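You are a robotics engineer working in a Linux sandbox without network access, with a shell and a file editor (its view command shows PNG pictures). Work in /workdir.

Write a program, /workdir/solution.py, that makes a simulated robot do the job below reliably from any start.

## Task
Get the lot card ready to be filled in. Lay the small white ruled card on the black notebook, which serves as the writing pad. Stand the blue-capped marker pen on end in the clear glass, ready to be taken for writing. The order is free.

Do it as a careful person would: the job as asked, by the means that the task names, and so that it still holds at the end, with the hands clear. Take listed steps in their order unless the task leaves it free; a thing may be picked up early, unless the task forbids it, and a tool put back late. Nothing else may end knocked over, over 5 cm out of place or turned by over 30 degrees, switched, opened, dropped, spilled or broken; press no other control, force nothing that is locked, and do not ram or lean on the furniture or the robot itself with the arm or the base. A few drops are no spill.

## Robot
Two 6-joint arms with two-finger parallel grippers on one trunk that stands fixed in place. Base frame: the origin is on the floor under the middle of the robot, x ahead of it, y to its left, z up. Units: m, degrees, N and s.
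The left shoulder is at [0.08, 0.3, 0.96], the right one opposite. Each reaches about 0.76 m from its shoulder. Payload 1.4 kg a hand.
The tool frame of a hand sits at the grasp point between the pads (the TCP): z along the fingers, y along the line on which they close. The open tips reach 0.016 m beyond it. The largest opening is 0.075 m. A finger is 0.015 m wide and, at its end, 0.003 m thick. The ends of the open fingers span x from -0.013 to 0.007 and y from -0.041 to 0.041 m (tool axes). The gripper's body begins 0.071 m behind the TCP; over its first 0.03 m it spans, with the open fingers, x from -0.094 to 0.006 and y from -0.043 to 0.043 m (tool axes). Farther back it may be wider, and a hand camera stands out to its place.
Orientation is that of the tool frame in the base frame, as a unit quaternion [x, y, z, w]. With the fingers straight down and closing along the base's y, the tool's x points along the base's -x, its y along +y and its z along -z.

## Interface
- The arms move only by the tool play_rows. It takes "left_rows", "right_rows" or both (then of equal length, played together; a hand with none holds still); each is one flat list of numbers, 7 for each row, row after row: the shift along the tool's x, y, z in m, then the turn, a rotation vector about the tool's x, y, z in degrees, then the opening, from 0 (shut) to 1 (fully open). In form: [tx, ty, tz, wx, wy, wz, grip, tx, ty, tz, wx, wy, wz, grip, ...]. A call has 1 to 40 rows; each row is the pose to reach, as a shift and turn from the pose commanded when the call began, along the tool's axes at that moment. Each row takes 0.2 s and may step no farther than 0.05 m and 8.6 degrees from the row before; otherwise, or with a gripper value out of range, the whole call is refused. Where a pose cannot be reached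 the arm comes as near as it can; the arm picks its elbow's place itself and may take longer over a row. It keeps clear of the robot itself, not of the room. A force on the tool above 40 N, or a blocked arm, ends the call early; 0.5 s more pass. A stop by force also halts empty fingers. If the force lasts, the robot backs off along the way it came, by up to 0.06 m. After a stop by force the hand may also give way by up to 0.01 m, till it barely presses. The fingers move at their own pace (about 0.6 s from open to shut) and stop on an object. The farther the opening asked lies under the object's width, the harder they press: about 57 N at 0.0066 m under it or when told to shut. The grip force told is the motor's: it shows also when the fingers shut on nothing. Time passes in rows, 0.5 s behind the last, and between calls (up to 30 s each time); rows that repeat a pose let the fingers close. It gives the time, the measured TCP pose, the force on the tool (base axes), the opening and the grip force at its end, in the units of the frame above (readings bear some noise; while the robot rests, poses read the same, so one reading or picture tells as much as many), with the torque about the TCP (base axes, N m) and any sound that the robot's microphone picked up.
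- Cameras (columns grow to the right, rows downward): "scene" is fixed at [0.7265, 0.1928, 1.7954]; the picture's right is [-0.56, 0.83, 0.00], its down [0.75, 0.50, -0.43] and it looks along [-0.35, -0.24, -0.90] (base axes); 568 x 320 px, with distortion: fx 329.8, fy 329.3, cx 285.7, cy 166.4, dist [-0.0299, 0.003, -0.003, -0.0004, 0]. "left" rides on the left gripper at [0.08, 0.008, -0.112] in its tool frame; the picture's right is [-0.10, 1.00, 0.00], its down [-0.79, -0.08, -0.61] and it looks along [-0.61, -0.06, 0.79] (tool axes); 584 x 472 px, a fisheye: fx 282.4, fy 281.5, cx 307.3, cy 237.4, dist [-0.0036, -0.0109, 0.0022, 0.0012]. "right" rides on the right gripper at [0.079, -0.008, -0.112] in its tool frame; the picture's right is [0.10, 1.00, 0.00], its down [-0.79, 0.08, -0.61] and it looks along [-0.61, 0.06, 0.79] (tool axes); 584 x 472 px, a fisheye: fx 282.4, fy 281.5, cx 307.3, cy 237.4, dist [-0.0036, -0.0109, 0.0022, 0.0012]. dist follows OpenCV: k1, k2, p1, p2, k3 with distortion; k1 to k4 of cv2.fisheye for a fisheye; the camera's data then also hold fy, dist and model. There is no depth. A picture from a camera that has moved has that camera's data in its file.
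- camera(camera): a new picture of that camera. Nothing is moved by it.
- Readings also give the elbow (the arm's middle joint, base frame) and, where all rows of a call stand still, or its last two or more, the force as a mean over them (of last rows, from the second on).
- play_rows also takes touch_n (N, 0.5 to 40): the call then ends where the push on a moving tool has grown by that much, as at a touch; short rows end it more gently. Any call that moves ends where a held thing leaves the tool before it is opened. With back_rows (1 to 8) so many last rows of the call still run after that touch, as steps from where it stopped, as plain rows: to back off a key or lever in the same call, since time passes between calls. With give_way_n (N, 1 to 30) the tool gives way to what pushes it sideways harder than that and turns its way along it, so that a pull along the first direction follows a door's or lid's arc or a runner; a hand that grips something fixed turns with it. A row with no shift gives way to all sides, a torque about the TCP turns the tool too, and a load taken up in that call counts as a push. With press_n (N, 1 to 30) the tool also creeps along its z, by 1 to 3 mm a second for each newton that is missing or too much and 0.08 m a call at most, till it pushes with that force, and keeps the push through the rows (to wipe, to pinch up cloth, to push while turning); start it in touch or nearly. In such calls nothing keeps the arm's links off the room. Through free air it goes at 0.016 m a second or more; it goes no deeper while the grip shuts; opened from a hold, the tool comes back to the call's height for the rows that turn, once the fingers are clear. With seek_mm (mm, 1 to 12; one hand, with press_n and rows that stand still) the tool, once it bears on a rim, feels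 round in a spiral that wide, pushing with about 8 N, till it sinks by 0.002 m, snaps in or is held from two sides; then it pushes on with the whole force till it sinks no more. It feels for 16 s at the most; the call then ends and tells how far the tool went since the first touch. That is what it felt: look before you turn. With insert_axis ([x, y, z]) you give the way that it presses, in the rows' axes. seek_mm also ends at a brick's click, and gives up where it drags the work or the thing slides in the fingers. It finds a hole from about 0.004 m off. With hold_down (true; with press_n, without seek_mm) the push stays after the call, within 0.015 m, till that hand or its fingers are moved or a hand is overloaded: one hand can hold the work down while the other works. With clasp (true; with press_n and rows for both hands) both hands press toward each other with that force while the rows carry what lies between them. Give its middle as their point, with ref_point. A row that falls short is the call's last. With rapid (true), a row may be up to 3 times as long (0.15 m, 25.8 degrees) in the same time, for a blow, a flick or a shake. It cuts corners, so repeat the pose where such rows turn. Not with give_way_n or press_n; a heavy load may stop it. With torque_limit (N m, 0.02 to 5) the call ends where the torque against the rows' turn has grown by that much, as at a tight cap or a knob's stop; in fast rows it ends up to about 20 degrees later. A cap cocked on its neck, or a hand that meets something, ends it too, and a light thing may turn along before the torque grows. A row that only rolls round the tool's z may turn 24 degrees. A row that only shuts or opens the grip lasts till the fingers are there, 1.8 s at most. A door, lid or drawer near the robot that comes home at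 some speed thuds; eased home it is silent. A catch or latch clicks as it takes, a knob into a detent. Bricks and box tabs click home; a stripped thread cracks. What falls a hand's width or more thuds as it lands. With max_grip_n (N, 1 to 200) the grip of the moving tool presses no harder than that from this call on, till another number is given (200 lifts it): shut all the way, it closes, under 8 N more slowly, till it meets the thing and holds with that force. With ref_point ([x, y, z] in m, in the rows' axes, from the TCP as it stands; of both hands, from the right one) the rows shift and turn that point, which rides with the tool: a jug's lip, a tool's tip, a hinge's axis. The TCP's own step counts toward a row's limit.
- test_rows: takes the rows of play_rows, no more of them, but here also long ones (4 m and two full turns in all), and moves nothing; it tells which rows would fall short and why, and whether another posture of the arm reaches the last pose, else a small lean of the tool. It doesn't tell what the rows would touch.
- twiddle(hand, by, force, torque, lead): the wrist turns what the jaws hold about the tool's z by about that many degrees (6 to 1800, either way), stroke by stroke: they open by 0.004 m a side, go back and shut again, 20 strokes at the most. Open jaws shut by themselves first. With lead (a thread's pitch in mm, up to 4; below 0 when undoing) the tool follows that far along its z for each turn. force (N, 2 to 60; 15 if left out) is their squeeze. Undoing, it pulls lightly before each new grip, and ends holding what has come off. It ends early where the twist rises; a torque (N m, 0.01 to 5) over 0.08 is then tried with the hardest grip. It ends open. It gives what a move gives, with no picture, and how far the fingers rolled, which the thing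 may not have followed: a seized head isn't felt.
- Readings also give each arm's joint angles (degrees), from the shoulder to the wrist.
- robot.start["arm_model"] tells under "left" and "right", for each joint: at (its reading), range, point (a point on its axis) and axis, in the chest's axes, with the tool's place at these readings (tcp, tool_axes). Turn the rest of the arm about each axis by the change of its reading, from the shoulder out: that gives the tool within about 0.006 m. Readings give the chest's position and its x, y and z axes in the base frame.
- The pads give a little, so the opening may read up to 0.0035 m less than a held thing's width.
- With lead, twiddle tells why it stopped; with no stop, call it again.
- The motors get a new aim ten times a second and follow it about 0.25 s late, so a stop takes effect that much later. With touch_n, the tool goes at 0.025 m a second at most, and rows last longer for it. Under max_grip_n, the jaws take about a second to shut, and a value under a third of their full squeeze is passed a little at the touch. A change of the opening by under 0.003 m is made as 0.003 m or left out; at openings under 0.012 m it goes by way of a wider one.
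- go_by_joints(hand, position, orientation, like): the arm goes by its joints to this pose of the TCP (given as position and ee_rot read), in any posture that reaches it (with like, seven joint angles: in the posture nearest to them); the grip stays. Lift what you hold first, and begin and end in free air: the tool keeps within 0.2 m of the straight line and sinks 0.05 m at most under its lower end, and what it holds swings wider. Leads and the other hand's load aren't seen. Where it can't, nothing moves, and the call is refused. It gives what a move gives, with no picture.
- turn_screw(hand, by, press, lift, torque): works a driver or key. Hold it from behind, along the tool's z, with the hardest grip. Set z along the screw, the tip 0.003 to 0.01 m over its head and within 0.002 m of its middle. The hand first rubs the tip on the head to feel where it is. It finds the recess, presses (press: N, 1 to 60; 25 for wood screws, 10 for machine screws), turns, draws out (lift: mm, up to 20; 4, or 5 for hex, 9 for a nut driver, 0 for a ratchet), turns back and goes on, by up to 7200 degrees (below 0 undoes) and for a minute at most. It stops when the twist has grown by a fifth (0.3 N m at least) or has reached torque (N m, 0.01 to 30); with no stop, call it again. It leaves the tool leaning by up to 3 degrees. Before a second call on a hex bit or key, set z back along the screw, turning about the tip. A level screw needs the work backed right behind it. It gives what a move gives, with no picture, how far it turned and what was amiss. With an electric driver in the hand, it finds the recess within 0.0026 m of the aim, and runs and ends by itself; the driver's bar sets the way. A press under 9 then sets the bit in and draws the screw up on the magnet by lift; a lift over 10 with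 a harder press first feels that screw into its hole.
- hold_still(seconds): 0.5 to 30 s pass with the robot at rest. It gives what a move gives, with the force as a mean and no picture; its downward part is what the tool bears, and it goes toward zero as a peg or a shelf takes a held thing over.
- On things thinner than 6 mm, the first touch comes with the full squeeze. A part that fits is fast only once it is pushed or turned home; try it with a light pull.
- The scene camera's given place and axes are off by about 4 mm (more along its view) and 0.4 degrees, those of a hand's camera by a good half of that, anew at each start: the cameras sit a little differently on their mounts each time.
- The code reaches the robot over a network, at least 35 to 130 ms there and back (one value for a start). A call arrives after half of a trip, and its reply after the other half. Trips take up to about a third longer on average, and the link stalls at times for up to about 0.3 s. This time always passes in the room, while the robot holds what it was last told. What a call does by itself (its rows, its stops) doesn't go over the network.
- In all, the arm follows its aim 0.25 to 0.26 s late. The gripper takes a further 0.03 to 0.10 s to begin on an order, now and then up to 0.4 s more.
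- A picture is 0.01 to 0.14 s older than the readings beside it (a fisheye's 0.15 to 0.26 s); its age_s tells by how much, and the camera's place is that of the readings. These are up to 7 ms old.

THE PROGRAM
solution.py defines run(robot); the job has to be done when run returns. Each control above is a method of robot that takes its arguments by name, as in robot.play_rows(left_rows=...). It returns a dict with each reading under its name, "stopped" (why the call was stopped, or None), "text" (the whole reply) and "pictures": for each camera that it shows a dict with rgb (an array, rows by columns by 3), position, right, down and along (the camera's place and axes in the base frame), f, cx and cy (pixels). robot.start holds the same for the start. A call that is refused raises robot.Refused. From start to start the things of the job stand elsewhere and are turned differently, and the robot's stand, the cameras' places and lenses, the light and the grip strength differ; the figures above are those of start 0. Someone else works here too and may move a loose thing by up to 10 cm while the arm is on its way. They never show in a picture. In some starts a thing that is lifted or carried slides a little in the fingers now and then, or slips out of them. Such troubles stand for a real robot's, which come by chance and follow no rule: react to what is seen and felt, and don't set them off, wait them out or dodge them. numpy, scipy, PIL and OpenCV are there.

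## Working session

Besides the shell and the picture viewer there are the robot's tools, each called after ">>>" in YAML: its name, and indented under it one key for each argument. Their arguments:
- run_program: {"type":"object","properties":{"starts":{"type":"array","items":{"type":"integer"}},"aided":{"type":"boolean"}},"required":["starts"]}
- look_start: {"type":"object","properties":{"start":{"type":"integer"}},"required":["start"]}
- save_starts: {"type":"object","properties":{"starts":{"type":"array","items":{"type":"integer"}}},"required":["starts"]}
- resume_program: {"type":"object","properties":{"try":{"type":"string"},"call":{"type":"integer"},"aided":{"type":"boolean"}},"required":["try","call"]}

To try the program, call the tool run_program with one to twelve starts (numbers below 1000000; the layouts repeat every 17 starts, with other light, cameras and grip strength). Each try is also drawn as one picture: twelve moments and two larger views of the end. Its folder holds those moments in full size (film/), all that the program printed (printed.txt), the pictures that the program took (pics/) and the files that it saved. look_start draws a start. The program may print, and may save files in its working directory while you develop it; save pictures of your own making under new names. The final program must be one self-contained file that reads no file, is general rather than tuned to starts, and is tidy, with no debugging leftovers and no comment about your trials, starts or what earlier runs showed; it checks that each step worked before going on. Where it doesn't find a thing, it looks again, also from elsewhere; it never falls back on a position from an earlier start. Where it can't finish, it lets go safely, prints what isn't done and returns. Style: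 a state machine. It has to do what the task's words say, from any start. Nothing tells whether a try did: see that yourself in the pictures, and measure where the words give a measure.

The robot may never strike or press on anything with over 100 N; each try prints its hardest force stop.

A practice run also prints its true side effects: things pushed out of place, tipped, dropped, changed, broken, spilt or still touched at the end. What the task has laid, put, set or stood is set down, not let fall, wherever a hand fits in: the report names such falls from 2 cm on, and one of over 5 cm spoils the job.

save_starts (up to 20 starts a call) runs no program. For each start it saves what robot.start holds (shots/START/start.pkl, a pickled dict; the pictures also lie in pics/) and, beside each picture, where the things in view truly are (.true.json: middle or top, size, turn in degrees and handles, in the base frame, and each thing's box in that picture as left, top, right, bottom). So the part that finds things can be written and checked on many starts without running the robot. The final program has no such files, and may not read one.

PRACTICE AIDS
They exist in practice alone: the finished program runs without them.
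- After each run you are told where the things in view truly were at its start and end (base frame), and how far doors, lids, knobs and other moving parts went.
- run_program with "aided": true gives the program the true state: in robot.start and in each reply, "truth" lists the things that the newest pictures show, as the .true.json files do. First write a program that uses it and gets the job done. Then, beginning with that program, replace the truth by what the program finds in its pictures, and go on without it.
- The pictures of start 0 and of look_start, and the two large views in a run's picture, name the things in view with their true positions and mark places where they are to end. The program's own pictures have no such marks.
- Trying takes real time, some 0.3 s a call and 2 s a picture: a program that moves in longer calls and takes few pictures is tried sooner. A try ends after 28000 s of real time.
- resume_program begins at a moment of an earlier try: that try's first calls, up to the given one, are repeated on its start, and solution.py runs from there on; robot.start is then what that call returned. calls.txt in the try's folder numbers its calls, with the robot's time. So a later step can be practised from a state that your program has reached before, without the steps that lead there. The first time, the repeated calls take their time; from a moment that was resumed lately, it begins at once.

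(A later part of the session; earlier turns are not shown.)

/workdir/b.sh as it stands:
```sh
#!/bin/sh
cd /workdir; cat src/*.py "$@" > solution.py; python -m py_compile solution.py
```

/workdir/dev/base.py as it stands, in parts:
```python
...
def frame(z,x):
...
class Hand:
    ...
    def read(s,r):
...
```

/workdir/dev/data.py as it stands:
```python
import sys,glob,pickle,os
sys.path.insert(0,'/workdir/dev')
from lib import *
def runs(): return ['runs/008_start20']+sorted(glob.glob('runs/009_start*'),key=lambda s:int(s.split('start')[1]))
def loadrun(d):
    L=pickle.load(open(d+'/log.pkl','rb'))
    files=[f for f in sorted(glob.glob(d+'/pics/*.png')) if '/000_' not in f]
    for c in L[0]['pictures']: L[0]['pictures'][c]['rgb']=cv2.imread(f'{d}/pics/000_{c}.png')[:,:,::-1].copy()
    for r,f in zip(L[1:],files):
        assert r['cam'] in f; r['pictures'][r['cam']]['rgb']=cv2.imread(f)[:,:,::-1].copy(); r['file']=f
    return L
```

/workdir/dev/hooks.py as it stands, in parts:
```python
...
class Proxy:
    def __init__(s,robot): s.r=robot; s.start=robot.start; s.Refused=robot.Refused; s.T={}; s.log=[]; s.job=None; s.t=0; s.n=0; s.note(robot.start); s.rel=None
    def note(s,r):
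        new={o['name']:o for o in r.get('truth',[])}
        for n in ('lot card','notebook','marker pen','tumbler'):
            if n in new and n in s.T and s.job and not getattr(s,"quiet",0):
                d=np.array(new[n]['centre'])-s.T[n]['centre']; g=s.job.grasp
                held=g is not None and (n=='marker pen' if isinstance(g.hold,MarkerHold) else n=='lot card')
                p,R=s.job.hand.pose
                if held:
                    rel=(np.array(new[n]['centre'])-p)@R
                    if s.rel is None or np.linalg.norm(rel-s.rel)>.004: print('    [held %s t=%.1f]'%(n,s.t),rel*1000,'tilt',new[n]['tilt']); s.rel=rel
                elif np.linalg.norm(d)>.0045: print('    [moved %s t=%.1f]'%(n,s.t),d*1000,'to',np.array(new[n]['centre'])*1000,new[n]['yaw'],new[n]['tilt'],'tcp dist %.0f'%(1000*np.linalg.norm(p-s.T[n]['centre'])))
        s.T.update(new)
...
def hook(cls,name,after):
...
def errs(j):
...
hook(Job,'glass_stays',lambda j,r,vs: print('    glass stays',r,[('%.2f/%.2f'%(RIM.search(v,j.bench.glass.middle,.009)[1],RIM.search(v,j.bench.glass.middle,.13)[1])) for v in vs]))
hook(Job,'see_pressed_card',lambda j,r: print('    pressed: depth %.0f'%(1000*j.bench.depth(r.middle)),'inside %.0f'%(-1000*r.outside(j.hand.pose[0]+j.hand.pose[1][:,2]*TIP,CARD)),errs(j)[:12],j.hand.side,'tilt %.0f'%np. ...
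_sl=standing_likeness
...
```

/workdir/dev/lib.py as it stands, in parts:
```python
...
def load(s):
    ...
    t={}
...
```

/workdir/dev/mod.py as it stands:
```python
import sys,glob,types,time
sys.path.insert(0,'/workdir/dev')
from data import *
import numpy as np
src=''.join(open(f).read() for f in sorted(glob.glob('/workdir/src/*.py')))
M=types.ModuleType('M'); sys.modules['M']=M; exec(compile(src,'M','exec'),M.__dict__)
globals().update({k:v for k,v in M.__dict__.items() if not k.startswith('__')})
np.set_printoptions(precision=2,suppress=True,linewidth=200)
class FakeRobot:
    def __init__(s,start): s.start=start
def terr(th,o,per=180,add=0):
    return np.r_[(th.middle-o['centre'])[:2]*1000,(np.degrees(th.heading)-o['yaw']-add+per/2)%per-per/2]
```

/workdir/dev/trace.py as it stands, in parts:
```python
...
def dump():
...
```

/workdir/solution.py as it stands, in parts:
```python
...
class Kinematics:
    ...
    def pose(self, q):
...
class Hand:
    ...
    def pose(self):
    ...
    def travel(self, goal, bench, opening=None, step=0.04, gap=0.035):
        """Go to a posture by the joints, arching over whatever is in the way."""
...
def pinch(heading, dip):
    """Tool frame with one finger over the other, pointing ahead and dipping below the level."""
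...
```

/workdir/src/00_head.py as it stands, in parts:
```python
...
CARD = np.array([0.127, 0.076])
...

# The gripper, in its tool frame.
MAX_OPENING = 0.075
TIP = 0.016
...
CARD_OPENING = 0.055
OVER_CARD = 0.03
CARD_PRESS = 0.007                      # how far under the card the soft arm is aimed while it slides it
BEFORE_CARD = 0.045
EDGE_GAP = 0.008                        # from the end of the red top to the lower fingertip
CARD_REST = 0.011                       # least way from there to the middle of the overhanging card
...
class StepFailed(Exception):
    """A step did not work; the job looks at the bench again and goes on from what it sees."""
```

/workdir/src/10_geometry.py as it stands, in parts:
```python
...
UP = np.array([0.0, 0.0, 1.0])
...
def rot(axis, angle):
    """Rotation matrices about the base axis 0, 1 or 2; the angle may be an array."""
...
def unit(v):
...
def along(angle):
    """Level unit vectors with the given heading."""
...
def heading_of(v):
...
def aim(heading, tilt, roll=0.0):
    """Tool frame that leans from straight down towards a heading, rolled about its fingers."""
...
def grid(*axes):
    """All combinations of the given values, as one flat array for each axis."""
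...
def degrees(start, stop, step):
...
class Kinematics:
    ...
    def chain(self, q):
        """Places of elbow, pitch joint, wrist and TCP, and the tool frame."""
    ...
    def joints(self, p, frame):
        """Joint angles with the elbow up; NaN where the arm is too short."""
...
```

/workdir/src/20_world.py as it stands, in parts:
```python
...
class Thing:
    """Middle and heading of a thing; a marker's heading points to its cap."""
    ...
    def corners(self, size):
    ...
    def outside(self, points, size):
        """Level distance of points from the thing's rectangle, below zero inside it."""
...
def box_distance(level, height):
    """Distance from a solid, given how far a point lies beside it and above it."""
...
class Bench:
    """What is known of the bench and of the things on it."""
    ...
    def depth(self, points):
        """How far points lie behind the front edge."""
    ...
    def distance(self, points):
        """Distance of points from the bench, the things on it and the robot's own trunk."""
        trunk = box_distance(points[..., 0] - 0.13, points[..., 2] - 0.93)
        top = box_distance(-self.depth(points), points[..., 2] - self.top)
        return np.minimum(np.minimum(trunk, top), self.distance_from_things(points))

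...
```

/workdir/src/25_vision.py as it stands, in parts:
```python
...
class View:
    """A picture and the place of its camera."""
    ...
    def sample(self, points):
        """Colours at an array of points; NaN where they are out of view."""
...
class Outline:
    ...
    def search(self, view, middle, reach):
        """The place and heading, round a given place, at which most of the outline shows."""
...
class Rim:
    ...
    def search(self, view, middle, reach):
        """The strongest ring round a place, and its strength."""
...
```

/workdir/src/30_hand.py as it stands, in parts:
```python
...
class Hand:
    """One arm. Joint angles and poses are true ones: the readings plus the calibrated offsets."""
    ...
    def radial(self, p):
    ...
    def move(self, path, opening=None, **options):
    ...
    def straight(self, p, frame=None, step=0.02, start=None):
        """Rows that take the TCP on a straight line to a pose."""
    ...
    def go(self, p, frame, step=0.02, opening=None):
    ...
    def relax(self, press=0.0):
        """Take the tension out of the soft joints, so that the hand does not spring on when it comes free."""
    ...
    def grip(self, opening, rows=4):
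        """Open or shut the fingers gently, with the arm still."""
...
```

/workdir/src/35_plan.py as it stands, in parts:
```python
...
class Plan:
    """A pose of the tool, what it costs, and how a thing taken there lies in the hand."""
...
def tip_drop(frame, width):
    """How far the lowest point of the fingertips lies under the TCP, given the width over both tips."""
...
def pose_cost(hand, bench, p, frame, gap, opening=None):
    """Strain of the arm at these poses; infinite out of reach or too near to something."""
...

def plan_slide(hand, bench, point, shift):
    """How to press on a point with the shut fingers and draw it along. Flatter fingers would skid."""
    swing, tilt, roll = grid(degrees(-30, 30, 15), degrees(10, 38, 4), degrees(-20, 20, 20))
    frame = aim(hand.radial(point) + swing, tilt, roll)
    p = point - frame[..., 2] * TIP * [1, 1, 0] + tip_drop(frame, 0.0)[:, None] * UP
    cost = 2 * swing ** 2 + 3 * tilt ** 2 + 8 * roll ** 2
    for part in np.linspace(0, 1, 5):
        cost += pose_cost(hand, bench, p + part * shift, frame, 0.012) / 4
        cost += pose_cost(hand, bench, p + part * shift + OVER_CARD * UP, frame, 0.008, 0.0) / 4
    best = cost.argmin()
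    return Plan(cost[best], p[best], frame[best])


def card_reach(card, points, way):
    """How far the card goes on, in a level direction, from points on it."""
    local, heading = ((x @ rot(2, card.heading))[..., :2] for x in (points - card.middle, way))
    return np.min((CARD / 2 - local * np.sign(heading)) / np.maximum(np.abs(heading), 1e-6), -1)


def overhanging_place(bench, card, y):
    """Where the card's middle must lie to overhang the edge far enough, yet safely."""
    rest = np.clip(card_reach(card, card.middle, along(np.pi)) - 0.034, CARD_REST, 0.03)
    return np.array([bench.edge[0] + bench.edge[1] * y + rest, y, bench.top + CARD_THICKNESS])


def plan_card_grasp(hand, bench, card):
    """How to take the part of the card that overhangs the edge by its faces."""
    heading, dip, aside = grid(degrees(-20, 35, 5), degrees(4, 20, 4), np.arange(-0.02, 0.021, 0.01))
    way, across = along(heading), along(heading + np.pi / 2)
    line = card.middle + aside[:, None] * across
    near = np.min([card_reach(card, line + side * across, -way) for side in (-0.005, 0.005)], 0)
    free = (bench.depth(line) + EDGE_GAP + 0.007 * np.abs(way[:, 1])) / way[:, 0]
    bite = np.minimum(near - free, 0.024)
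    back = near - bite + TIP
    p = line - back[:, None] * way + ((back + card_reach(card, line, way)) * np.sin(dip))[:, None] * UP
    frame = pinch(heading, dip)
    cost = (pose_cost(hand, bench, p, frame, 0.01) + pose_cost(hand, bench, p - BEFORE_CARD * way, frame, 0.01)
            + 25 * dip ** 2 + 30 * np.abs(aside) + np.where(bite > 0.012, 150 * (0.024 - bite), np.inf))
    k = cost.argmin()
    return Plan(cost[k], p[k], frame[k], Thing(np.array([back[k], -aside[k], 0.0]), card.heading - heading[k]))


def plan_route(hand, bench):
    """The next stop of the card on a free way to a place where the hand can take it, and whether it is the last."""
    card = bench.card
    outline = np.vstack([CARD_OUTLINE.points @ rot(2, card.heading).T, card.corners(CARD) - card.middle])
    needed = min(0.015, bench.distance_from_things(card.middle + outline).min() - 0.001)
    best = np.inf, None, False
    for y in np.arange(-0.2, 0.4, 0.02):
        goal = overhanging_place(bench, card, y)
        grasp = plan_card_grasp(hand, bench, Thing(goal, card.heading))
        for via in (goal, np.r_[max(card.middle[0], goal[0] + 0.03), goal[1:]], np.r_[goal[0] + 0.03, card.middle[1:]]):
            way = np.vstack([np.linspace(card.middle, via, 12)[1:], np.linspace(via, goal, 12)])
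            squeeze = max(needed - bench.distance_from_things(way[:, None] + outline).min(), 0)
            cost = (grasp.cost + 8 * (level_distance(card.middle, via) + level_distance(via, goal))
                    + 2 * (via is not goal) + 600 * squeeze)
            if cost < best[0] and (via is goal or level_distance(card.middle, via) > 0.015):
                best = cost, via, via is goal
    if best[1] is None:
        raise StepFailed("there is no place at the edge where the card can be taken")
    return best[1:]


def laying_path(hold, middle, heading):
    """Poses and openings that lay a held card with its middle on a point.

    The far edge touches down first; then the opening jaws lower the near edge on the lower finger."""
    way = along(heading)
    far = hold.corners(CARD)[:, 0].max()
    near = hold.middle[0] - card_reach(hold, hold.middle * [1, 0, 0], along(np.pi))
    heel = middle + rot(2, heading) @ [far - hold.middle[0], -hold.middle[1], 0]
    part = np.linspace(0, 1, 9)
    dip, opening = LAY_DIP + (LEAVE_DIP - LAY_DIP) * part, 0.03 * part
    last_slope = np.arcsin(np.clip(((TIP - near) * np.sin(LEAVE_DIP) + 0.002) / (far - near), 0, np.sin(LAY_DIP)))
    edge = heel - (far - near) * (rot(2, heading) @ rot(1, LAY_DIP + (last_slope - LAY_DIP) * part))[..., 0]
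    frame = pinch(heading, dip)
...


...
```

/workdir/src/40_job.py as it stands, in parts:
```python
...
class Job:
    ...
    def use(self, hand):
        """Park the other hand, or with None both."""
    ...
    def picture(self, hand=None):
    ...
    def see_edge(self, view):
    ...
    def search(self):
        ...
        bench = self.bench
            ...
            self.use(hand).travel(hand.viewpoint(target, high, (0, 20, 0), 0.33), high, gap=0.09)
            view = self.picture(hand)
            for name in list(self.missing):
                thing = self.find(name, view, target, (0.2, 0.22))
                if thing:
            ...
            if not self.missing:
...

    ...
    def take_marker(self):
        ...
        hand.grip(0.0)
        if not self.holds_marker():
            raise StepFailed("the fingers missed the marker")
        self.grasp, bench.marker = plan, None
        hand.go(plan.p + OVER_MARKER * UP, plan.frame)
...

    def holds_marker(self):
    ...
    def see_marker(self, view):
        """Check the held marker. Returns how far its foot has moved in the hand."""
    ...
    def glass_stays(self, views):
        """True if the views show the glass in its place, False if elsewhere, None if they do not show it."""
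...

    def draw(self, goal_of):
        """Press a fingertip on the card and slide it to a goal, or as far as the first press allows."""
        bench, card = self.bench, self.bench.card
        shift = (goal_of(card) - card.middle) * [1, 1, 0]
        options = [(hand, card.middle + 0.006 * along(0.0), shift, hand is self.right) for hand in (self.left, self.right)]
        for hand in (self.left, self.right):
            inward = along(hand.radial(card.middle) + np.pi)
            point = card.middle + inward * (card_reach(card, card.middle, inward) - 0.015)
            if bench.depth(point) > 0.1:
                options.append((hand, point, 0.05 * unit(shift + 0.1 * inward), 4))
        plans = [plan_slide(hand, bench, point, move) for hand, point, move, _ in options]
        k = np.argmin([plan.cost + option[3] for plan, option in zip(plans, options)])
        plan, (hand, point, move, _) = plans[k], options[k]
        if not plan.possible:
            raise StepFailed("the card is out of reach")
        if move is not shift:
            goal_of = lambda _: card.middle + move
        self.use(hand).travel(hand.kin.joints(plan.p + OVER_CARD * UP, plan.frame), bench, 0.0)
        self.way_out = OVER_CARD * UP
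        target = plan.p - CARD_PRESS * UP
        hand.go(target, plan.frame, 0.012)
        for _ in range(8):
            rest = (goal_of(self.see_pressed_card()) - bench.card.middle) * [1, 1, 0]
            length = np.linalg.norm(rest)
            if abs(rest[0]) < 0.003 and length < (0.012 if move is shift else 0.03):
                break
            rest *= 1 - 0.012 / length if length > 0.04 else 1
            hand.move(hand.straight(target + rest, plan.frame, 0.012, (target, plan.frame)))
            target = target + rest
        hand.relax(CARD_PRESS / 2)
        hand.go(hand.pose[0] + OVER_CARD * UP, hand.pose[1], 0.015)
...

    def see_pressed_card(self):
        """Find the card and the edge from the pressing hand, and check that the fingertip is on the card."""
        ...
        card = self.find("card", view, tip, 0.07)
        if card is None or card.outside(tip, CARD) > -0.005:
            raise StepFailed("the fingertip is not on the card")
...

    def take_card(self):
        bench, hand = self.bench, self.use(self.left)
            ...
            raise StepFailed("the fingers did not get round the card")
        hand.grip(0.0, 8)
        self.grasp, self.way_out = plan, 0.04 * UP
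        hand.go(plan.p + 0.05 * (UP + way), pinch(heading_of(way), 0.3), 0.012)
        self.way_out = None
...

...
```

```bash
cd /workdir && cat > dev/t_trunk.py <<'EOF'
from mod import *
import pickle
st,log=pickle.load(open('runs/013_start3/log.pkl','rb'))
print(st['arm_model']['left'])
def mk(e):
    d=pickle.loads(e['bench']); return Bench(**{k:(Thing(**v) if isinstance(v,dict) else v) for k,v in d.items()})
e=[e for e in log if e['state']=='LAY_CARD'][0]
b=mk(e); h=Hand(FakeRobot(st),'left'); h.offset=e['offset']; h.kin.base=e['base']
print(b)
pl=plan_card_grasp(h,b,b.card); way=unit(pl.frame[:,2]*[1,1,0]); print(np.degrees(heading_of(way)),np.degrees(np.arcsin(pl.frame[2,2])),pl.hold)
np.set_printoptions(precision=3)
for d in (0,.045):
    q=h.kin.joints(pl.p-d*way,pl.frame); print(np.degrees(q).round(),h.kin.chain(q)[:4])
EOF
python dev/t_trunk.py; ls runs/013_start3/film
```

```text
{'at': [-0.27, 26.51, 0.0, 92.43, 62.05, 89.58, -0.26], 'range': [[-148.0, 173.0], [-88.0, 118.0], [0.0, 0.0], [2.0, 175.0], [-88.0, 88.0], [2.0, 178.0], [-118.0, 118.0]], 'point': [[0.06, 0.3, -0.0409], [0.08, 0.3001, 0.0], [0.08, 0.3001, 0.0], [0.1978, 0.3006, 0.2363], [0.4413, 0.3018, 0.1702], [0.4795, 0.302, 0.0955], [0.4394, 0.3015, 0.0609]], 'axis': [[0.0, 0.0, -1.0], [-0.0047, 1.0, 0.0], [0.0, 0.0, 0.0], [-0.0047, 1.0, 0.0], [-0.0047, 1.0, 0.0], [0.9998, 0.0047, -0.0173], [0.0172, 0.0073, 0.9998]], 'slides': [False, False, False, False, False, False, False], 'tcp': [0.3931, 0.3006, -0.0693], 'tool_axes': [[-0.9999, -0.0002, 0.0172], [-0.0003, 1.0, -0.0073], [-0.0172, -0.0073, -0.9998]]}
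Bench(top=np.float64(0.7858202914682938), edge=(np.float64(0.43410491374310795), np.float64(0.011915950289315991)), card=Thing(middle=array([0.47, 0.04, 0.79]), heading=np.float64(0.3689999087830069)), book=Thing(middle=array([0.56, 0.28, 0.8 ]), heading=np.float64(1.468635926812833)), marker=None, glass=Thing(middle=array([ 0.49, -0.32,  0.88]), heading=0.0), marker_stands=np.True_)
10.0 -12.000000000000002 Thing(middle=array([ 0.06, -0.01,  0.  ]), heading=np.float64(0.19446698358357398))
[ 57.  53. 119. -54. 154. -64.] (array([0.172, 0.1  , 1.118]), array([0.222, 0.024, 0.882]), array([ 0.257, -0.031,  0.847]), array([0.41 , 0.041, 0.813]))
[ 63.  51. 122. -47. 160. -55.] (array([0.146, 0.094, 1.127]), array([0.186, 0.014, 0.891]), array([ 0.213, -0.039,  0.847]), array([0.365, 0.033, 0.813]))
00_0s.png
01_19s.png
02_48s.png
03_62s.png
04_83s.png
05_101s.png
06_135s.png
07_169s.png
08_207s.png
09_240s.png
10_280s.png
11_295s.png
```

```bash
cd /workdir && cat > dev/t_shelf.py <<'EOF'
from mod import *
import pickle,json
from PIL import Image
out=[]
for r,n in (('013_start3',None),('013_start0',None)):
    f=sorted(glob.glob(f'runs/{r}/pics/*_scene.png'))[1]
    pic=json.load(open(f[:-4]+'.json')); pic['rgb']=np.array(Image.open(f).convert('RGB'))
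    v=View(pic)
    x,y=np.meshgrid(np.arange(-.25,.3,.001),np.arange(-.5,.5,.001),indexing='ij')
    im=np.nan_to_num(np.exp(v.sample(np.dstack([x,y,0*x+.919])))-10); im=(255*(im/255).clip(0,1)**.5).astype(np.uint8)
    for k in range(50,550,50): im[k,::6]=(255,255,0) if k!=250 else (255,0,0)
    for k in range(0,1000,100): im[::6,k]=(255,255,0)
    out.append(im)
Image.fromarray(np.vstack(out)).save('v/a.png')
EOF
python dev/t_shelf.py
```

```text
(no output)
```

View /workdir/v/a.png

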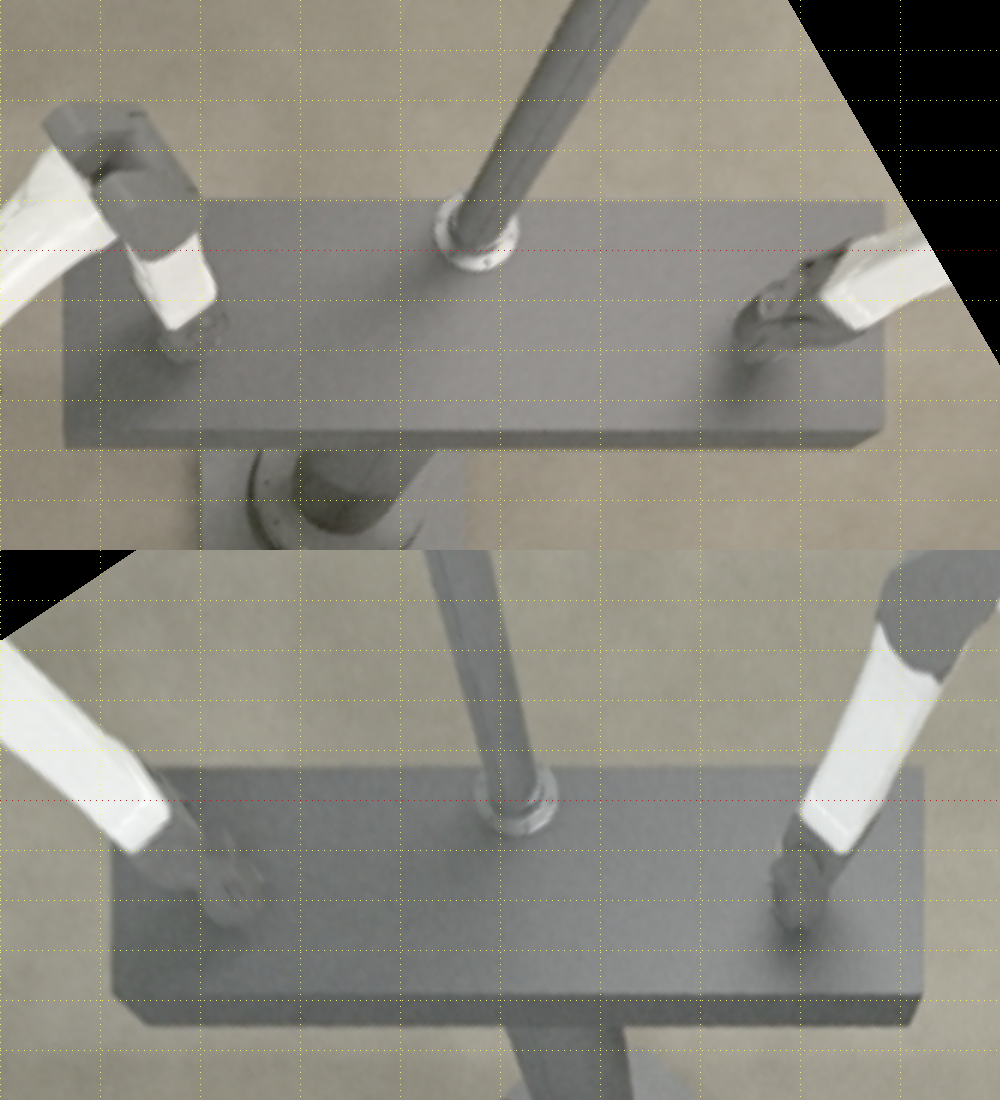

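View /workdir/runs/013_start3/film/07_169s.png

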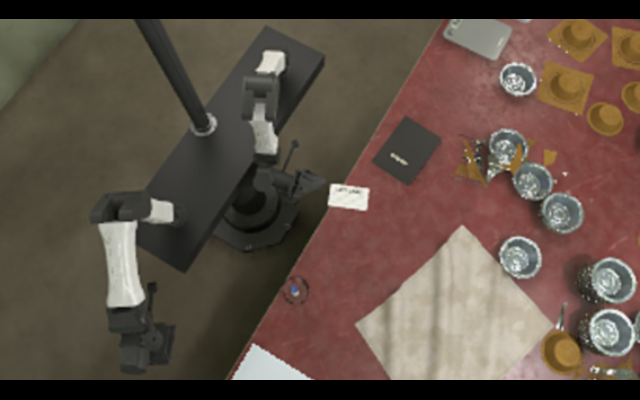

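```bash
cd /workdir && cat > dev/x2.py <<'EOF'

def run(robot):
    import re
    h=Hand(robot,'left'); b=Bench(.782,(.44,0)); out=[]
    h.travel(h.kin.joints(np.array([.5,.05,.95]),pinch(.2,.3)),b)
    p0,R0=h.kin.pose(h.command)
    for y in (-.1,-.02,.06,.14):
      for hd in (-15,0,15,30,45):
        for dip in (4,15,28):
            R=pinch(*np.radians([hd,dip])); z=.785+.11*np.sin(np.radians(min(dip,12)))
            xs=np.arange(.46,.30,-.004)[:40]; P=np.c_[xs,0*xs+y,0*xs+z]
            rows=np.c_[(P-p0)@R0,np.tile(Rotation.from_matrix(R0.T@R).as_rotvec(degrees=True),(len(P),1)),0*xs+.7]
            t=robot.test_rows(left_rows=rows.ravel().tolist())['text']
            out.append((y,hd,dip,P,R,t))
    print(out[0][-1]); print(out[20][-1])
    pickle.dump(({k:v for k,v in robot.start.items() if k!='pictures'},out),open('probe.pkl','wb'))
EOF
cat src/*.py dev/hooks.py dev/x2.py > solution.py; python -m py_compile solution.py
```

```text
(no output)
```

>>> run_program:
  starts: [3]
  aided: true

```text
start 3: the program ran to its end; ended at 12 s after 61 calls; force stops 0; side effects: none; picture: runs/017_start3/film.png
truly, at the start (base frame, m): lot card middle [0.588, 0.018, 0.783], turned 21.0 degrees; notebook middle [0.57, 0.29, 0.788], turned 174.0 degrees; marker pen middle [0.635, -0.192, 0.791], turned -78.0 degrees; tumbler middle [0.559, -0.382, 0.828], turned -100.0 degrees; paper offcut middle [0.763, 0.318, 0.787], turned -89.0 degrees; paper offcut middle [0.752, 0.373, 0.785], turned -90.0 degrees; paper offcut middle [0.773, 0.38, 0.787], turned -90.0 degrees; long paper trimming middle [0.786, 0.36, 0.792], its own corners [[0.718, 0.416, 0.79], [0.75, 0.37, 0.796], [0.86, 0.31, 0.785], [0.729, 0.425, 0.789]], 100% lying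 open; paper offcut middle [0.77, 0.416, 0.809], turned -99.0 degrees; paper offcut middle [0.796, 0.295, 0.785], turned -86.0 degrees; large carrier bag middle [0.575, -0.657, 0.782], its own corners [[0.455, -0.5, 0.782], [0.455, -0.82, 0.782], [0.695, -0.82, 0.782], [0.695, -0.5, 0.784]], 100% lying open; paper offcut middle [0.801, 0.337, 0.787], turned -90.0 degrees; paper offcut middle [0.784, 0.374, 0.789], turned -89.0 degrees; paper offcut middle [0.766, 0.429, 0.784], turned -90.0 degrees
truly, at the end (base frame, m): lot card middle [0.588, 0.018, 0.783], turned 21.0 degrees; notebook middle [0.57, 0.29, 0.788], turned 174.0 degrees; marker pen middle [0.635, -0.192, 0.791], turned -78.0 degrees; tumbler middle [0.559, -0.382, 0.828], turned -100.0 degrees; large carrier bag middle [0.575, -0.657, 0.782], its own corners [[0.455, -0.5, 0.782], [0.455, -0.82, 0.782], [0.695, -0.82, 0.782], [0.695, -0.5, 0.784]], 100% lying open; paper offcut middle [0.763, 0.318, 0.787], turned -89.0 degrees; paper offcut middle [0.796, 0.295, 0.785], turned -86.0 degrees
left hand would fall short: row 14, 15, 16, 17, 18, 19, 20, 21, 22, 23, 24, 25, 26, 27, 28, 29, 30, 31, 32, 33, 34, 35, 36, 37, 38, 39, 40 (row 14: the arm would meet the robot's body; short by 0.005 m and 0.0 degrees; no clear posture reaches the last pose from here)
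left hand would fall short: row 38, 39, 40 (row 38: the arm would meet the robot's body; short by 0.005 m and 0.0 degrees; no clear posture reaches the last pose from here; it does with the tool turned by [0.0, 15.0, 0.0] degrees about the base axes)
```

```bash
cd /workdir && cat > dev/t_probe.py <<'EOF'
from mod import *
import pickle,re
st,out=pickle.load(open('runs/017_start3/probe.pkl','rb'))
h=Hand(FakeRobot(st),'left'); np.set_printoptions(precision=3)
for y,hd,dip,P,R,t in out:
    m=re.search(r'\(row (\d+): ([^;]*);',t)
    if not m: print(y,hd,dip,'ok',t[:40]); continue
    k=int(m[1])-1; q=h.kin.joints(P[max(k-1,0)],R); e,kn,w,_,_=h.kin.chain(q)
    print(y,hd,dip,'x %.3f'%P[k][0],m[2][:30],np.degrees(q).round(),'el',e,'kn',kn,'wr',w)
EOF
python dev/t_probe.py
```

```text
-0.1 -15 4 x 0.408 the arm would meet the robot's [ 66.  71. 101. -75. 141. -85.] el [0.171 0.054 1.046] kn [ 0.21  -0.033  0.812] wr [ 0.24  -0.1    0.804]
-0.1 -15 15 x 0.392 the arm would meet the robot's [ 67.  58. 106. -51. 140. -72.] el [0.155 0.075 1.1  ] kn [ 0.203 -0.038  0.88 ] wr [ 0.229 -0.101  0.851]
-0.1 -15 28 x 0.320 the arm would meet the robot's [ 75.  47. 109. -20. 140. -51.] el [0.116 0.093 1.139] kn [ 0.157 -0.055  0.94 ] wr [ 0.171 -0.105  0.886]
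-0.1 0 4 x 0.400 the arm would meet the robot's [ 68.  74.  88. -62. 158. -80.] el [0.162 0.046 1.033] kn [ 0.211 -0.077  0.818] wr [ 0.238 -0.144  0.804]
-0.1 0 15 x 0.356 the arm would meet the robot's [ 73.  60.  94. -22. 157. -51.] el [0.134 0.063 1.093] kn [ 0.183 -0.091  0.9  ] wr [ 0.199 -0.144  0.851]
-0.1 0 28 x 0.312 the arm would meet the robot's [ 76.  54.  90.  12. 149. -28.] el [0.116 0.073 1.115] kn [ 0.162 -0.115  0.953] wr [ 0.169 -0.144  0.886]
-0.1 15 4 x 0.372 the arm would meet the robot's [ 71.  75.  71. -11. 174. -45.] el [0.15  0.04  1.027] kn [ 0.21  -0.136  0.857] wr [ 0.227 -0.185  0.804]
-0.1 15 15 x 0.340 the arm would meet the robot's [ 74.  73.  57.  45. 165.  -5.] el [0.136 0.038 1.037] kn [ 0.199 -0.179  0.925] wr [ 0.2   -0.184  0.851]
-0.1 15 28 ok every row is in reach
-0.1 30 4 x 0.460 the arm is stretched [ 62.  nan  nan  nan 176.  25.] el [nan nan nan] kn [nan nan nan] wr [nan nan nan]
-0.1 30 15 x 0.460 the arm would meet the other a [ 61.  nan  nan  nan 165.   5.] el [nan nan nan] kn [nan nan nan] wr [nan nan nan]
-0.1 30 28 x 0.460 the arm would meet the other a [ 60.  nan  nan  nan 152.   0.] el [nan nan nan] kn [nan nan nan] wr [nan nan nan]
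-0.1 45 4 x 0.460 the arm can't take that pose f [ 60.  nan  nan  nan 164.  76.] el [nan nan nan] kn [nan nan nan] wr [nan nan nan]
-0.1 45 15 x 0.460 the arm would meet the other a [ 60.  nan  nan  nan 159.  45.] el [nan nan nan] kn [nan nan nan] wr [nan nan nan]
-0.1 45 28 x 0.460 the arm would meet the other a [ 59.  nan  nan  nan 149.  27.] el [nan nan nan] kn [nan nan nan] wr [nan nan nan]
-0.02 -15 4 x 0.424 joint 4 at its end (1 is at th [ 58.  68. 118. -90. 133. -86.] el [0.198 0.075 1.061] kn [0.218 0.043 0.811] wr [ 0.256 -0.02   0.804]
-0.02 -15 15 x 0.400 the arm would meet the robot's [ 61.  53. 126. -67. 134. -75.] el [0.171 0.099 1.121] kn [0.204 0.039 0.878] wr [ 0.237 -0.021  0.851]
-0.02 -15 28 x 0.320 the arm would meet the robot's [ 71.  39. 131. -36. 137. -55.] el [0.12  0.125 1.167] kn [0.153 0.026 0.937] wr [ 0.171 -0.025  0.886]
-0.02 0 4 x 0.404 the arm would meet the robot's [ 63.  68. 110. -79. 153. -82.] el [0.179 0.063 1.058] kn [0.209 0.001 0.816] wr [ 0.242 -0.064  0.804]
-0.02 0 15 x 0.376 the arm would meet the robot's [ 66.  52. 116. -45. 152. -59.] el [0.152 0.09  1.121] kn [ 0.195 -0.008  0.892] wr [ 0.219 -0.064  0.851]
-0.02 0 28 x 0.312 the arm would meet the robot's [ 73.  42. 116.  -6. 148. -33.] el [0.117 0.111 1.156] kn [ 0.159 -0.03   0.951] wr [ 0.169 -0.064  0.886]
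-0.02 15 4 x 0.380 the arm would meet the robot's [ 67.  67. 100. -52. 171. -65.] el [0.164 0.058 1.063] kn [ 0.209 -0.044  0.836] wr [ 0.235 -0.105  0.804]
-0.02 15 15 x 0.340 the arm would meet the robot's [ 71.  56.  96.  13. 164. -16.] el [0.138 0.075 1.109] kn [ 0.194 -0.086  0.922] wr [ 0.2   -0.104  0.851]
-0.02 15 28 ok every row is in reach
-0.02 30 4 x 0.408 joint 4 at its end (1 is at th [ 62.  nan  nan  nan 175.  31.] el [nan nan nan] kn [nan nan nan] wr [nan nan nan]
-0.02 30 15 x 0.316 the arm would meet the robot's [ 72.  78.  51.  89. 161.  39.] el [0.146 0.036 1.017] kn [ 0.217 -0.181  0.909] wr [ 0.203 -0.138  0.851]
-0.02 30 28 ok every row is in reach
-0.02 45 4 x 0.460 the arm can't take that pose f [ 56.  nan  nan  nan 168.  71.] el [nan nan nan] kn [nan nan nan] wr [nan nan nan]
-0.02 45 15 x 0.460 the arm can't take that pose f [ 56.  nan  nan  nan 162.  36.] el [nan nan nan] kn [nan nan nan] wr [nan nan nan]
-0.02 45 28 x 0.460 the arm can't take that pose f [ 54.  nan  nan  nan 151.  19.] el [nan nan nan] kn [nan nan nan] wr [nan nan nan]
0.06 -15 4 x 0.460 joint 4 at its end (1 is at th [  46.   67.  128. -100.  121.  -88.] el [0.242 0.109 1.063] kn [0.237 0.114 0.81 ] wr [0.288 0.06  0.804]
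0.06 -15 15 x 0.412 the arm would meet the robot's [ 52.  51. 140. -83. 125. -79.] el [0.199 0.123 1.126] kn [0.206 0.114 0.874] wr [0.249 0.059 0.851]
0.06 -15 28 x 0.320 the arm would meet the robot's [ 66.  33. 150. -53. 133. -60.] el [0.128 0.15  1.181] kn [0.147 0.107 0.933] wr [0.171 0.055 0.886]
0.06 0 4 x 0.460 joint 4 at its end (1 is at th [ 50.  67. 120. -90. 140. -85.] el [0.227 0.097 1.063] kn [0.247 0.073 0.812] wr [0.294 0.016 0.804]
0.06 0 15 x 0.392 the arm would meet the robot's [ 58.  49. 134. -66. 145. -67.] el [0.176 0.113 1.132] kn [0.201 0.072 0.884] wr [0.235 0.016 0.851]
0.06 0 28 x 0.316 the arm would meet the robot's [ 68.  34. 137. -26. 145. -40.] el [0.122 0.145 1.18 ] kn [0.157 0.055 0.947] wr [0.173 0.016 0.886]
0.06 15 4 x 0.392 the arm would meet the robot's [ 60.  65. 119. -78. 165. -75.] el [0.189 0.075 1.072] kn [0.212 0.036 0.824] wr [ 0.247 -0.025  0.804]
0.06 15 15 x 0.340 the arm would meet the robot's [ 67.  46. 123. -17. 163. -30.] el [0.143 0.108 1.144] kn [0.186 0.008 0.916] wr [ 0.2   -0.024  0.851]
0.06 15 28 ok every row is in reach
0.06 30 4 x 0.320 joint 4 at its end (1 is at th [ 68.  78.  71.  95. 171.  65.] el [0.162 0.041 1.016] kn [ 0.227 -0.123  0.836] wr [ 0.202 -0.061  0.804]
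0.06 30 15 x 0.316 the arm would meet the robot's [ 68.  59.  91.  58. 163.  29.] el [0.151 0.072 1.098] kn [ 0.216 -0.091  0.916] wr [ 0.203 -0.058  0.851]
0.06 30 28 ok every row is in reach
0.06 45 4 x 0.460 the arm can't take that pose f [ 51.  nan  nan  nan 173.  57.] el [nan nan nan] kn [nan nan nan] wr [nan nan nan]
0.06 45 15 x 0.356 joint 4 at its end (1 is at th [ 60.  75.  58.  91. 159.  47.] el [0.195 0.06  1.028] kn [ 0.303 -0.13   0.903] wr [ 0.278 -0.085  0.851]
0.06 45 28 ok every row is in reach
0.14 -15 4 x 0.460 joint 4 at its end (1 is at th [  35.   69.  139. -114.  110.  -89.] el [0.279 0.147 1.054] kn [0.228 0.183 0.81 ] wr [0.288 0.14  0.804]
0.14 -15 15 x 0.460 joint 4 at its end (1 is at th [ 35.  52. 145. -91. 109. -85.] el [0.247 0.171 1.123] kn [0.235 0.179 0.871] wr [0.293 0.139 0.851]
0.14 -15 28 x 0.320 the arm would meet the robot's [ 56.  34. 167. -75. 125. -68.] el [0.153 0.161 1.179] kn [0.137 0.186 0.929] wr [0.171 0.135 0.886]
0.14 0 4 x 0.460 joint 4 at its end (1 is at th [  41.   67.  133. -105.  131.  -87.] el [0.259 0.127 1.062] kn [0.239 0.144 0.811] wr [0.294 0.096 0.804]
0.14 0 15 x 0.408 the arm would meet the robot's [ 47.  50. 146. -85. 135. -75.] el [0.212 0.138 1.13 ] kn [0.204 0.146 0.878] wr [0.251 0.096 0.851]
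0.14 0 28 x 0.312 the arm would meet the robot's [ 62.  29. 157. -47. 141. -49.] el [0.13  0.17  1.191] kn [0.146 0.139 0.941] wr [0.169 0.096 0.886]
0.14 15 4 x 0.460 joint 4 at its end (1 is at th [ 44.  66. 124. -92. 149. -83.] el [0.247 0.117 1.066] kn [0.259 0.106 0.814] wr [0.311 0.055 0.804]
0.14 15 15 x 0.340 the arm would meet the robot's [ 60.  43. 144. -50. 159. -46.] el [0.159 0.128 1.155] kn [0.175 0.1   0.904] wr [0.2   0.056 0.851]
0.14 15 28 ok every row is in reach
0.14 30 4 x 0.320 the arm would meet the robot's [ 63.  61. 107.  50. 175.  38.] el [0.173 0.077 1.09 ] kn [ 0.223 -0.022  0.863] wr [0.202 0.019 0.804]
0.14 30 15 x 0.316 the arm would meet the robot's [ 63.  45. 120.  25. 165.  11.] el [0.155 0.116 1.146] kn [0.209 0.01  0.924] wr [0.203 0.022 0.851]
0.14 30 28 ok every row is in reach
0.14 45 4 x 0.364 joint 4 at its end (1 is at th [ 54.  77.  74.  95. 170.  67.] el [0.222 0.075 1.02 ] kn [ 0.322 -0.064  0.834] wr [ 0.282 -0.008  0.804]
0.14 45 15 x 0.316 the arm would meet the robot's [ 60.  58.  96.  69. 159.  45.] el [0.183 0.089 1.1  ] kn [ 0.263 -0.049  0.905] wr [ 0.238 -0.005  0.851]
0.14 45 28 ok every row is in reach
```

```bash
cd /workdir && python - <<'EOF'
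import re
def sub(f,a,b,cnt=1):
    s=open(f).read(); assert a in s,(f,a); open(f,'w').write(s.replace(a,b,cnt))
def between(f,a,b,new):
    s=open(f).read(); i=s.index(a); j=s.index(b,i); open(f,'w').write(s[:i]+new+s[j:])
sub('src/20_world.py',"trunk = box_distance(points[..., 0] - 0.13, points[..., 2] - 0.93)","trunk = box_distance(points[..., 0] - TRUNK_FRONT, points[..., 2] - TRUNK_TOP)")
sub('src/00_head.py',"# The gripper, in its tool frame.","# The shelf that carries the arms.\nTRUNK_FRONT = 0.173\nTRUNK_TOP = 0.862\n\n# The gripper, in its tool frame.")
sub('src/00_head.py',"CARD_PRESS = 0.007                      # how far under the card the soft arm is aimed while it slides it\nBEFORE_CARD = 0.045",
"CARD_PRESS = 0.013                      # how far under the card the soft arm is aimed while it slides it\nTIP_MARGIN = 0.012                      # from the pressing fingertip to the edges of card and bench\nBEFORE_CARD = 0.038")
between('src/35_plan.py',"def plan_slide(","def card_reach(",'')
between('src/35_plan.py',"def overhanging_place(","def overhanging_place(",'''def stroke_room(bench, card, tips, way, follow):
    """How far fingertips can go one way before they skid off a card that follows them only in part, or off the bench."""
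    on_card = (card_reach(card, tips, way) - TIP_MARGIN) / (1 - follow)
    return np.minimum(on_card, (bench.depth(tips) - TIP_MARGIN) / max(-way[0], 1e-6))


def plan_stroke(hand, bench, shift):
    """Where and how to press the shut fingers on the card to draw it along.

    It follows best under the broad side of a steep fingertip. The hold is the share of the way that it follows."""
    card, way, length = bench.card, unit(shift), np.linalg.norm(shift)
    styles = np.array([(tilt, roll, follow) for tilt in (14, 21, 28, 34) for roll, follow in ((-90, 0.7), (0, 0.55), (90, 0.7))]
                      + [(58, -90, 0.3), (58, 90, 0.3)])
    a, b, swing, style = grid(np.linspace(-1, 1, 5), np.linspace(-1, 1, 3), degrees(-30, 30, 15), np.arange(len(styles)))
    tilt, roll, follow = styles[style].T
    tips = card.middle + (np.c_[a, b, 0 * a] * np.r_[CARD / 2 - TIP_MARGIN - 0.005, 0]) @ rot(2, card.heading).T
    stroke = np.minimum(stroke_room(bench, card, tips, way, follow), length / follow)
    frame = aim(hand.radial(tips) + swing, np.radians(tilt), np.radians(roll))
    p = tips - frame[..., 2] * TIP * [1, 1, 0] + tip_drop(frame, 0.004)[:, None] * UP
    cost = (2 * swing ** 2 + 10 * (0.7 - follow) + 0.4 * (a ** 2 + b ** 2) + 6 * (1 - stroke * follow / length)
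            + np.where((stroke > 0.004) & (bench.depth(tips) > TIP_MARGIN), 0, np.inf))
    for part in np.linspace(0, 1, 4):
        k = np.flatnonzero(np.isfinite(cost))
        place = p[k] + part * stroke[k, None] * way
        cost[k] += (pose_cost(hand, bench, place, frame[k], 0.012) + pose_cost(hand, bench, place + OVER_CARD * UP, frame[k], 0.008, 0.0)) / 4
    best = cost.argmin()
    return Plan(cost[best], p[best], frame[best], follow[best])


''')
between('src/35_plan.py',"def plan_card_grasp(","def plan_route(",'''def plan_card_grasp(hand, bench, card):
    """How to get the open fingers round the part of the card that overhangs the edge."""
    heading, dip, aside = grid(degrees(-20, 45, 5), degrees(8, 24, 4), np.arange(-0.02, 0.021, 0.01))
    way, across = along(heading), along(heading + np.pi / 2)
    line = card.middle + aside[:, None] * across
    near = np.min([card_reach(card, line + side * across, -way) for side in (-0.005, 0.005)], 0)
    free = (bench.depth(line) + EDGE_GAP + 0.007 * np.abs(way[:, 1])) / way[:, 0]
    bite = np.minimum(near - free, 0.024)
    frame = pinch(heading, dip)
    under_edge = line - near[:, None] * way - UNDER_CARD * UP
    p = under_edge + frame[..., 2] * (bite - TIP)[:, None] + frame[..., 1] * CARD_OPENING / 2
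    cost = (pose_cost(hand, bench, p, frame, 0.01) + pose_cost(hand, bench, p - BEFORE_CARD * way, frame, 0.01)
            + 15 * dip ** 2 + 30 * np.abs(aside) + np.where(bite > 0.012, 150 * (0.024 - bite), np.inf))
    k = cost.argmin()
    return Plan(cost[k], p[k], frame[k], Thing(np.array([near[k] - bite[k] + TIP, -aside[k], 0.0]), card.heading - heading[k]))


def heel_of(hold):
    """The far edge of a held card, in the card's frame, straight ahead of the TCP."""
    return hold.corners(CARD)[:, 0].max()


def closing_path(plan, card):
    """Places and openings by which the lower finger raises the card's near edge till both fingers lie flat on it."""
    far, way = heel_of(plan.hold), unit(plan.frame[:, 2] * [1, 1, 0])
    heel = card.middle + rot(2, heading_of(way)) @ [far - plan.hold.middle[0], -plan.hold.middle[1], 0]
    return np.linspace(plan.p, heel - far * plan.frame[:, 2], 9)[1:], np.linspace(CARD_OPENING, 0, 9)[1:]


''')
sub('src/35_plan.py',"    far = hold.corners(CARD)[:, 0].max()\n    near","    far = heel_of(hold)\n    near")
sub('src/35_plan.py','"""The far edge of a held card, in the card\'s frame, straight ahead of the TCP."""','"""How far a held card reaches ahead of the TCP."""')
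sub('src/00_head.py',"EDGE_GAP = 0.008 ","UNDER_CARD = 0.012                      # from the card's near edge down to the open lower finger\nEDGE_GAP = 0.008 ")
between('src/40_job.py',"    def draw(self","    def see_pressed_card",'''    def draw(self, goal_of):
        """Press a fingertip on the card and slide it to a goal, or as far as one stroke allows."""
        bench = self.bench
        shift = (goal_of(bench.card) - bench.card.middle) * [1, 1, 0]
        hand, plan = min(((hand, plan_stroke(hand, bench, shift)) for hand in (self.left, self.right)),
                         key=lambda option: option[1].cost + (option[0] is self.right))
        if not plan.possible:
            raise StepFailed("the card is out of reach")
        self.use(hand).travel(hand.kin.joints(plan.p + OVER_CARD * UP, plan.frame), bench, 0.0)
        self.way_out = OVER_CARD * UP
        target = plan.p - CARD_PRESS * UP
        hand.go(target, plan.frame, 0.012)
        for pull in range(12):
            card, tip = self.see_pressed_card()
            rest = (goal_of(card) - card.middle) * [1, 1, 0]
            way, length = unit(rest), np.linalg.norm(rest)
            lag = max((target + plan.frame[:, 2] * TIP - tip) @ way, 0)
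            room = stroke_room(bench, card, tip, way, 0.6 * plan.hold) - lag * (bench.depth(tip) < 0.04)
            if abs(rest[0]) < 0.003 and length < 0.012 or room < min(length, 0.008) or pull == 11:
                break
            ahead = target + way * min(length, room, 0.06)
            if not np.isfinite(pose_cost(hand, bench, ahead[None] + CARD_PRESS * UP, plan.frame[None], 0.006)[0]):
                break
            hand.move(hand.straight(ahead, plan.frame, 0.012, (target, plan.frame)))
            target = ahead
        hand.relax(CARD_PRESS / 3)
        hand.go(hand.pose[0] + OVER_CARD * UP, hand.pose[1], 0.015)
        self.way_out = None

''')
between('src/40_job.py',"        if card is None or card.outside(tip, CARD) > -0.005:","    def take_card",'''        if card is None or card.outside(tip, CARD) > -0.003:
            raise StepFailed("the fingertip is not on the card")
        bench.card = card
        self.see_edge(view)
        return card, tip

''')
sub('src/40_job.py',"""        hand.grip(0.0, 8)
        self.grasp, self.way_out = plan, 0.04 * UP
        hand.go(plan.p + 0.05 * (UP + way), pinch(heading_of(way), 0.3), 0.012)""","""        places, openings = closing_path(plan, bench.card)
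        hand.move(hand.kin.joints(places, plan.frame), openings)
        hand.grip(0.0, 2)
        self.grasp, self.way_out = plan, 0.04 * UP
        hand.go(places[-1] + 0.05 * (UP + way), pinch(heading_of(way), 0.35), 0.012)""")
sub('src/40_job.py',"""        view = self.picture(hand)
        self.see_marker(view)
        if reached < 0.028 and self.glass_stays([view, self.picture()]) is not False:""","""        if not self.holds_marker():
            raise StepFailed("the marker has slipped out of the fingers")
        if reached < 0.028 and self.glass_stays([self.picture(hand), self.picture()]) is not False:""")
# hooks
s=open('dev/hooks.py').read()
s=s.replace("rel=(np.array(new[n]['centre'])-p)@R","rel=(np.array(new[n]['centre'])+s.shift-p)@R").replace("s.rel=None\n","s.rel=None; s.shift=np.zeros(3)\n",1)
s=s.replace("hook(Job,'see_pressed_card',lambda j,r: print('    pressed: depth %.0f'%(1000*j.bench.depth(r.middle)),'inside %.0f'%(-1000*r.outside(j.hand.pose[0]+j.hand.pose[1][:,2]*TIP,CARD)),errs(j)[:12],j.hand.side,'tilt %.0f'%np.degrees(np.arccos(-j.hand.pose[1][2,2]))))",
"""hook(Job,'see_pressed_card',lambda j,r: print('    pressed: y %.0f depth %.0f tip %.0f'%(r[0].middle[1]*1000,1000*j.bench.depth(r[0].middle),1000*j.bench.depth(r[1])),'inside %.0f'%(-1000*r[0].outside(r[1],CARD)),errs(j).split('b')[0],j.hand.side,'tilt %.0f'%np.degrees(np.arccos(-j.hand.pose[1][2,2])),'roll %.0f'%np.degrees(j.hand.q[5])))
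def _cal(j,r):
    P=j.robot
    if 'lot card' in P.T: P.shift=j.bench.card.middle-P.T['lot card']['centre']; print('    shift',P.shift*1000)
hook(Job,'calibrate',_cal)""")
s=s.replace("elif np.linalg.norm(d)>.0045:","elif np.linalg.norm(d)>.0045 and not (n=='lot card' and s.state=='SLIDE_CARD' and np.linalg.norm(d)<.06 and abs(d[2])<.002):")
open('dev/hooks.py','w').write(s)
EOF
./b.sh dev/hooks.py; cat dev/t_plan.py
```

```text
from mod import *
def tb(t,s):
    th=lambda n,z,da=0: Thing(np.r_[t[n]['centre'][:2],.782+z],np.radians(t[n]['yaw']+da))
    return Bench(.782,(.494 if s%17 in (8,12,14) else .444,0),th('lot card',.0015),th('notebook',.013,90),th('marker pen',.009),th('tumbler',.092))
def pose_s(h,p,R): return str(np.degrees(h.kin.joints(p,R)).round().astype(int))
if __name__=='__main__':
  for s in range(17):
    d,t=load(s); t={**t['left'],**t['right'],**t['scene']}; b=tb(t,s); rob=FakeRobot(d)
    h=Hand(rob,'right'); t0=time.time(); g=plan_marker_grasp(h,b)
    if not g.possible: print(s,'none',end=' ')
    else:
        p=plan_standing(h,replace(b,marker=None),g.hold)
        print(s,'%.1f %.1f'%(g.cost,p.cost),'cap' if g.hold.by_cap else 'butt','ang %.0f'%np.degrees(np.arctan2(*g.hold.way[[0,2]])),'bank %.0f'%np.degrees(np.arcsin(g.frame[2,1])),pose_s(h,p.p,p.frame),'lean %.0f'%np.degrees(np.arccos(-(p.frame@g.hold.way)[2]*.99999)),'%.1fs'%(time.time()-t0),end=' | ')
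    h=Hand(rob,'left'); b.marker=None; b.marker_stands=True; t0=time.time(); stop,last=plan_route(h,b); g=plan_card_grasp(h,b,Thing(stop,b.card.heading))
    path=plan_laying(h,b,g.hold,b.book)
    print('card',b.card.middle[:2],'->',stop[:2],last,'%.1f'%g.cost,'dip %.0f'%np.degrees(np.arcsin(-g.frame[2,2])),'slide %.1f'%plan_slide(h,b,b.card.middle,stop-b.card.middle).cost,'lay',path and '%.0f'%np.degrees(heading_of(path[1][0][:,2])),'%.1fs'%(time.time()-t0))
```

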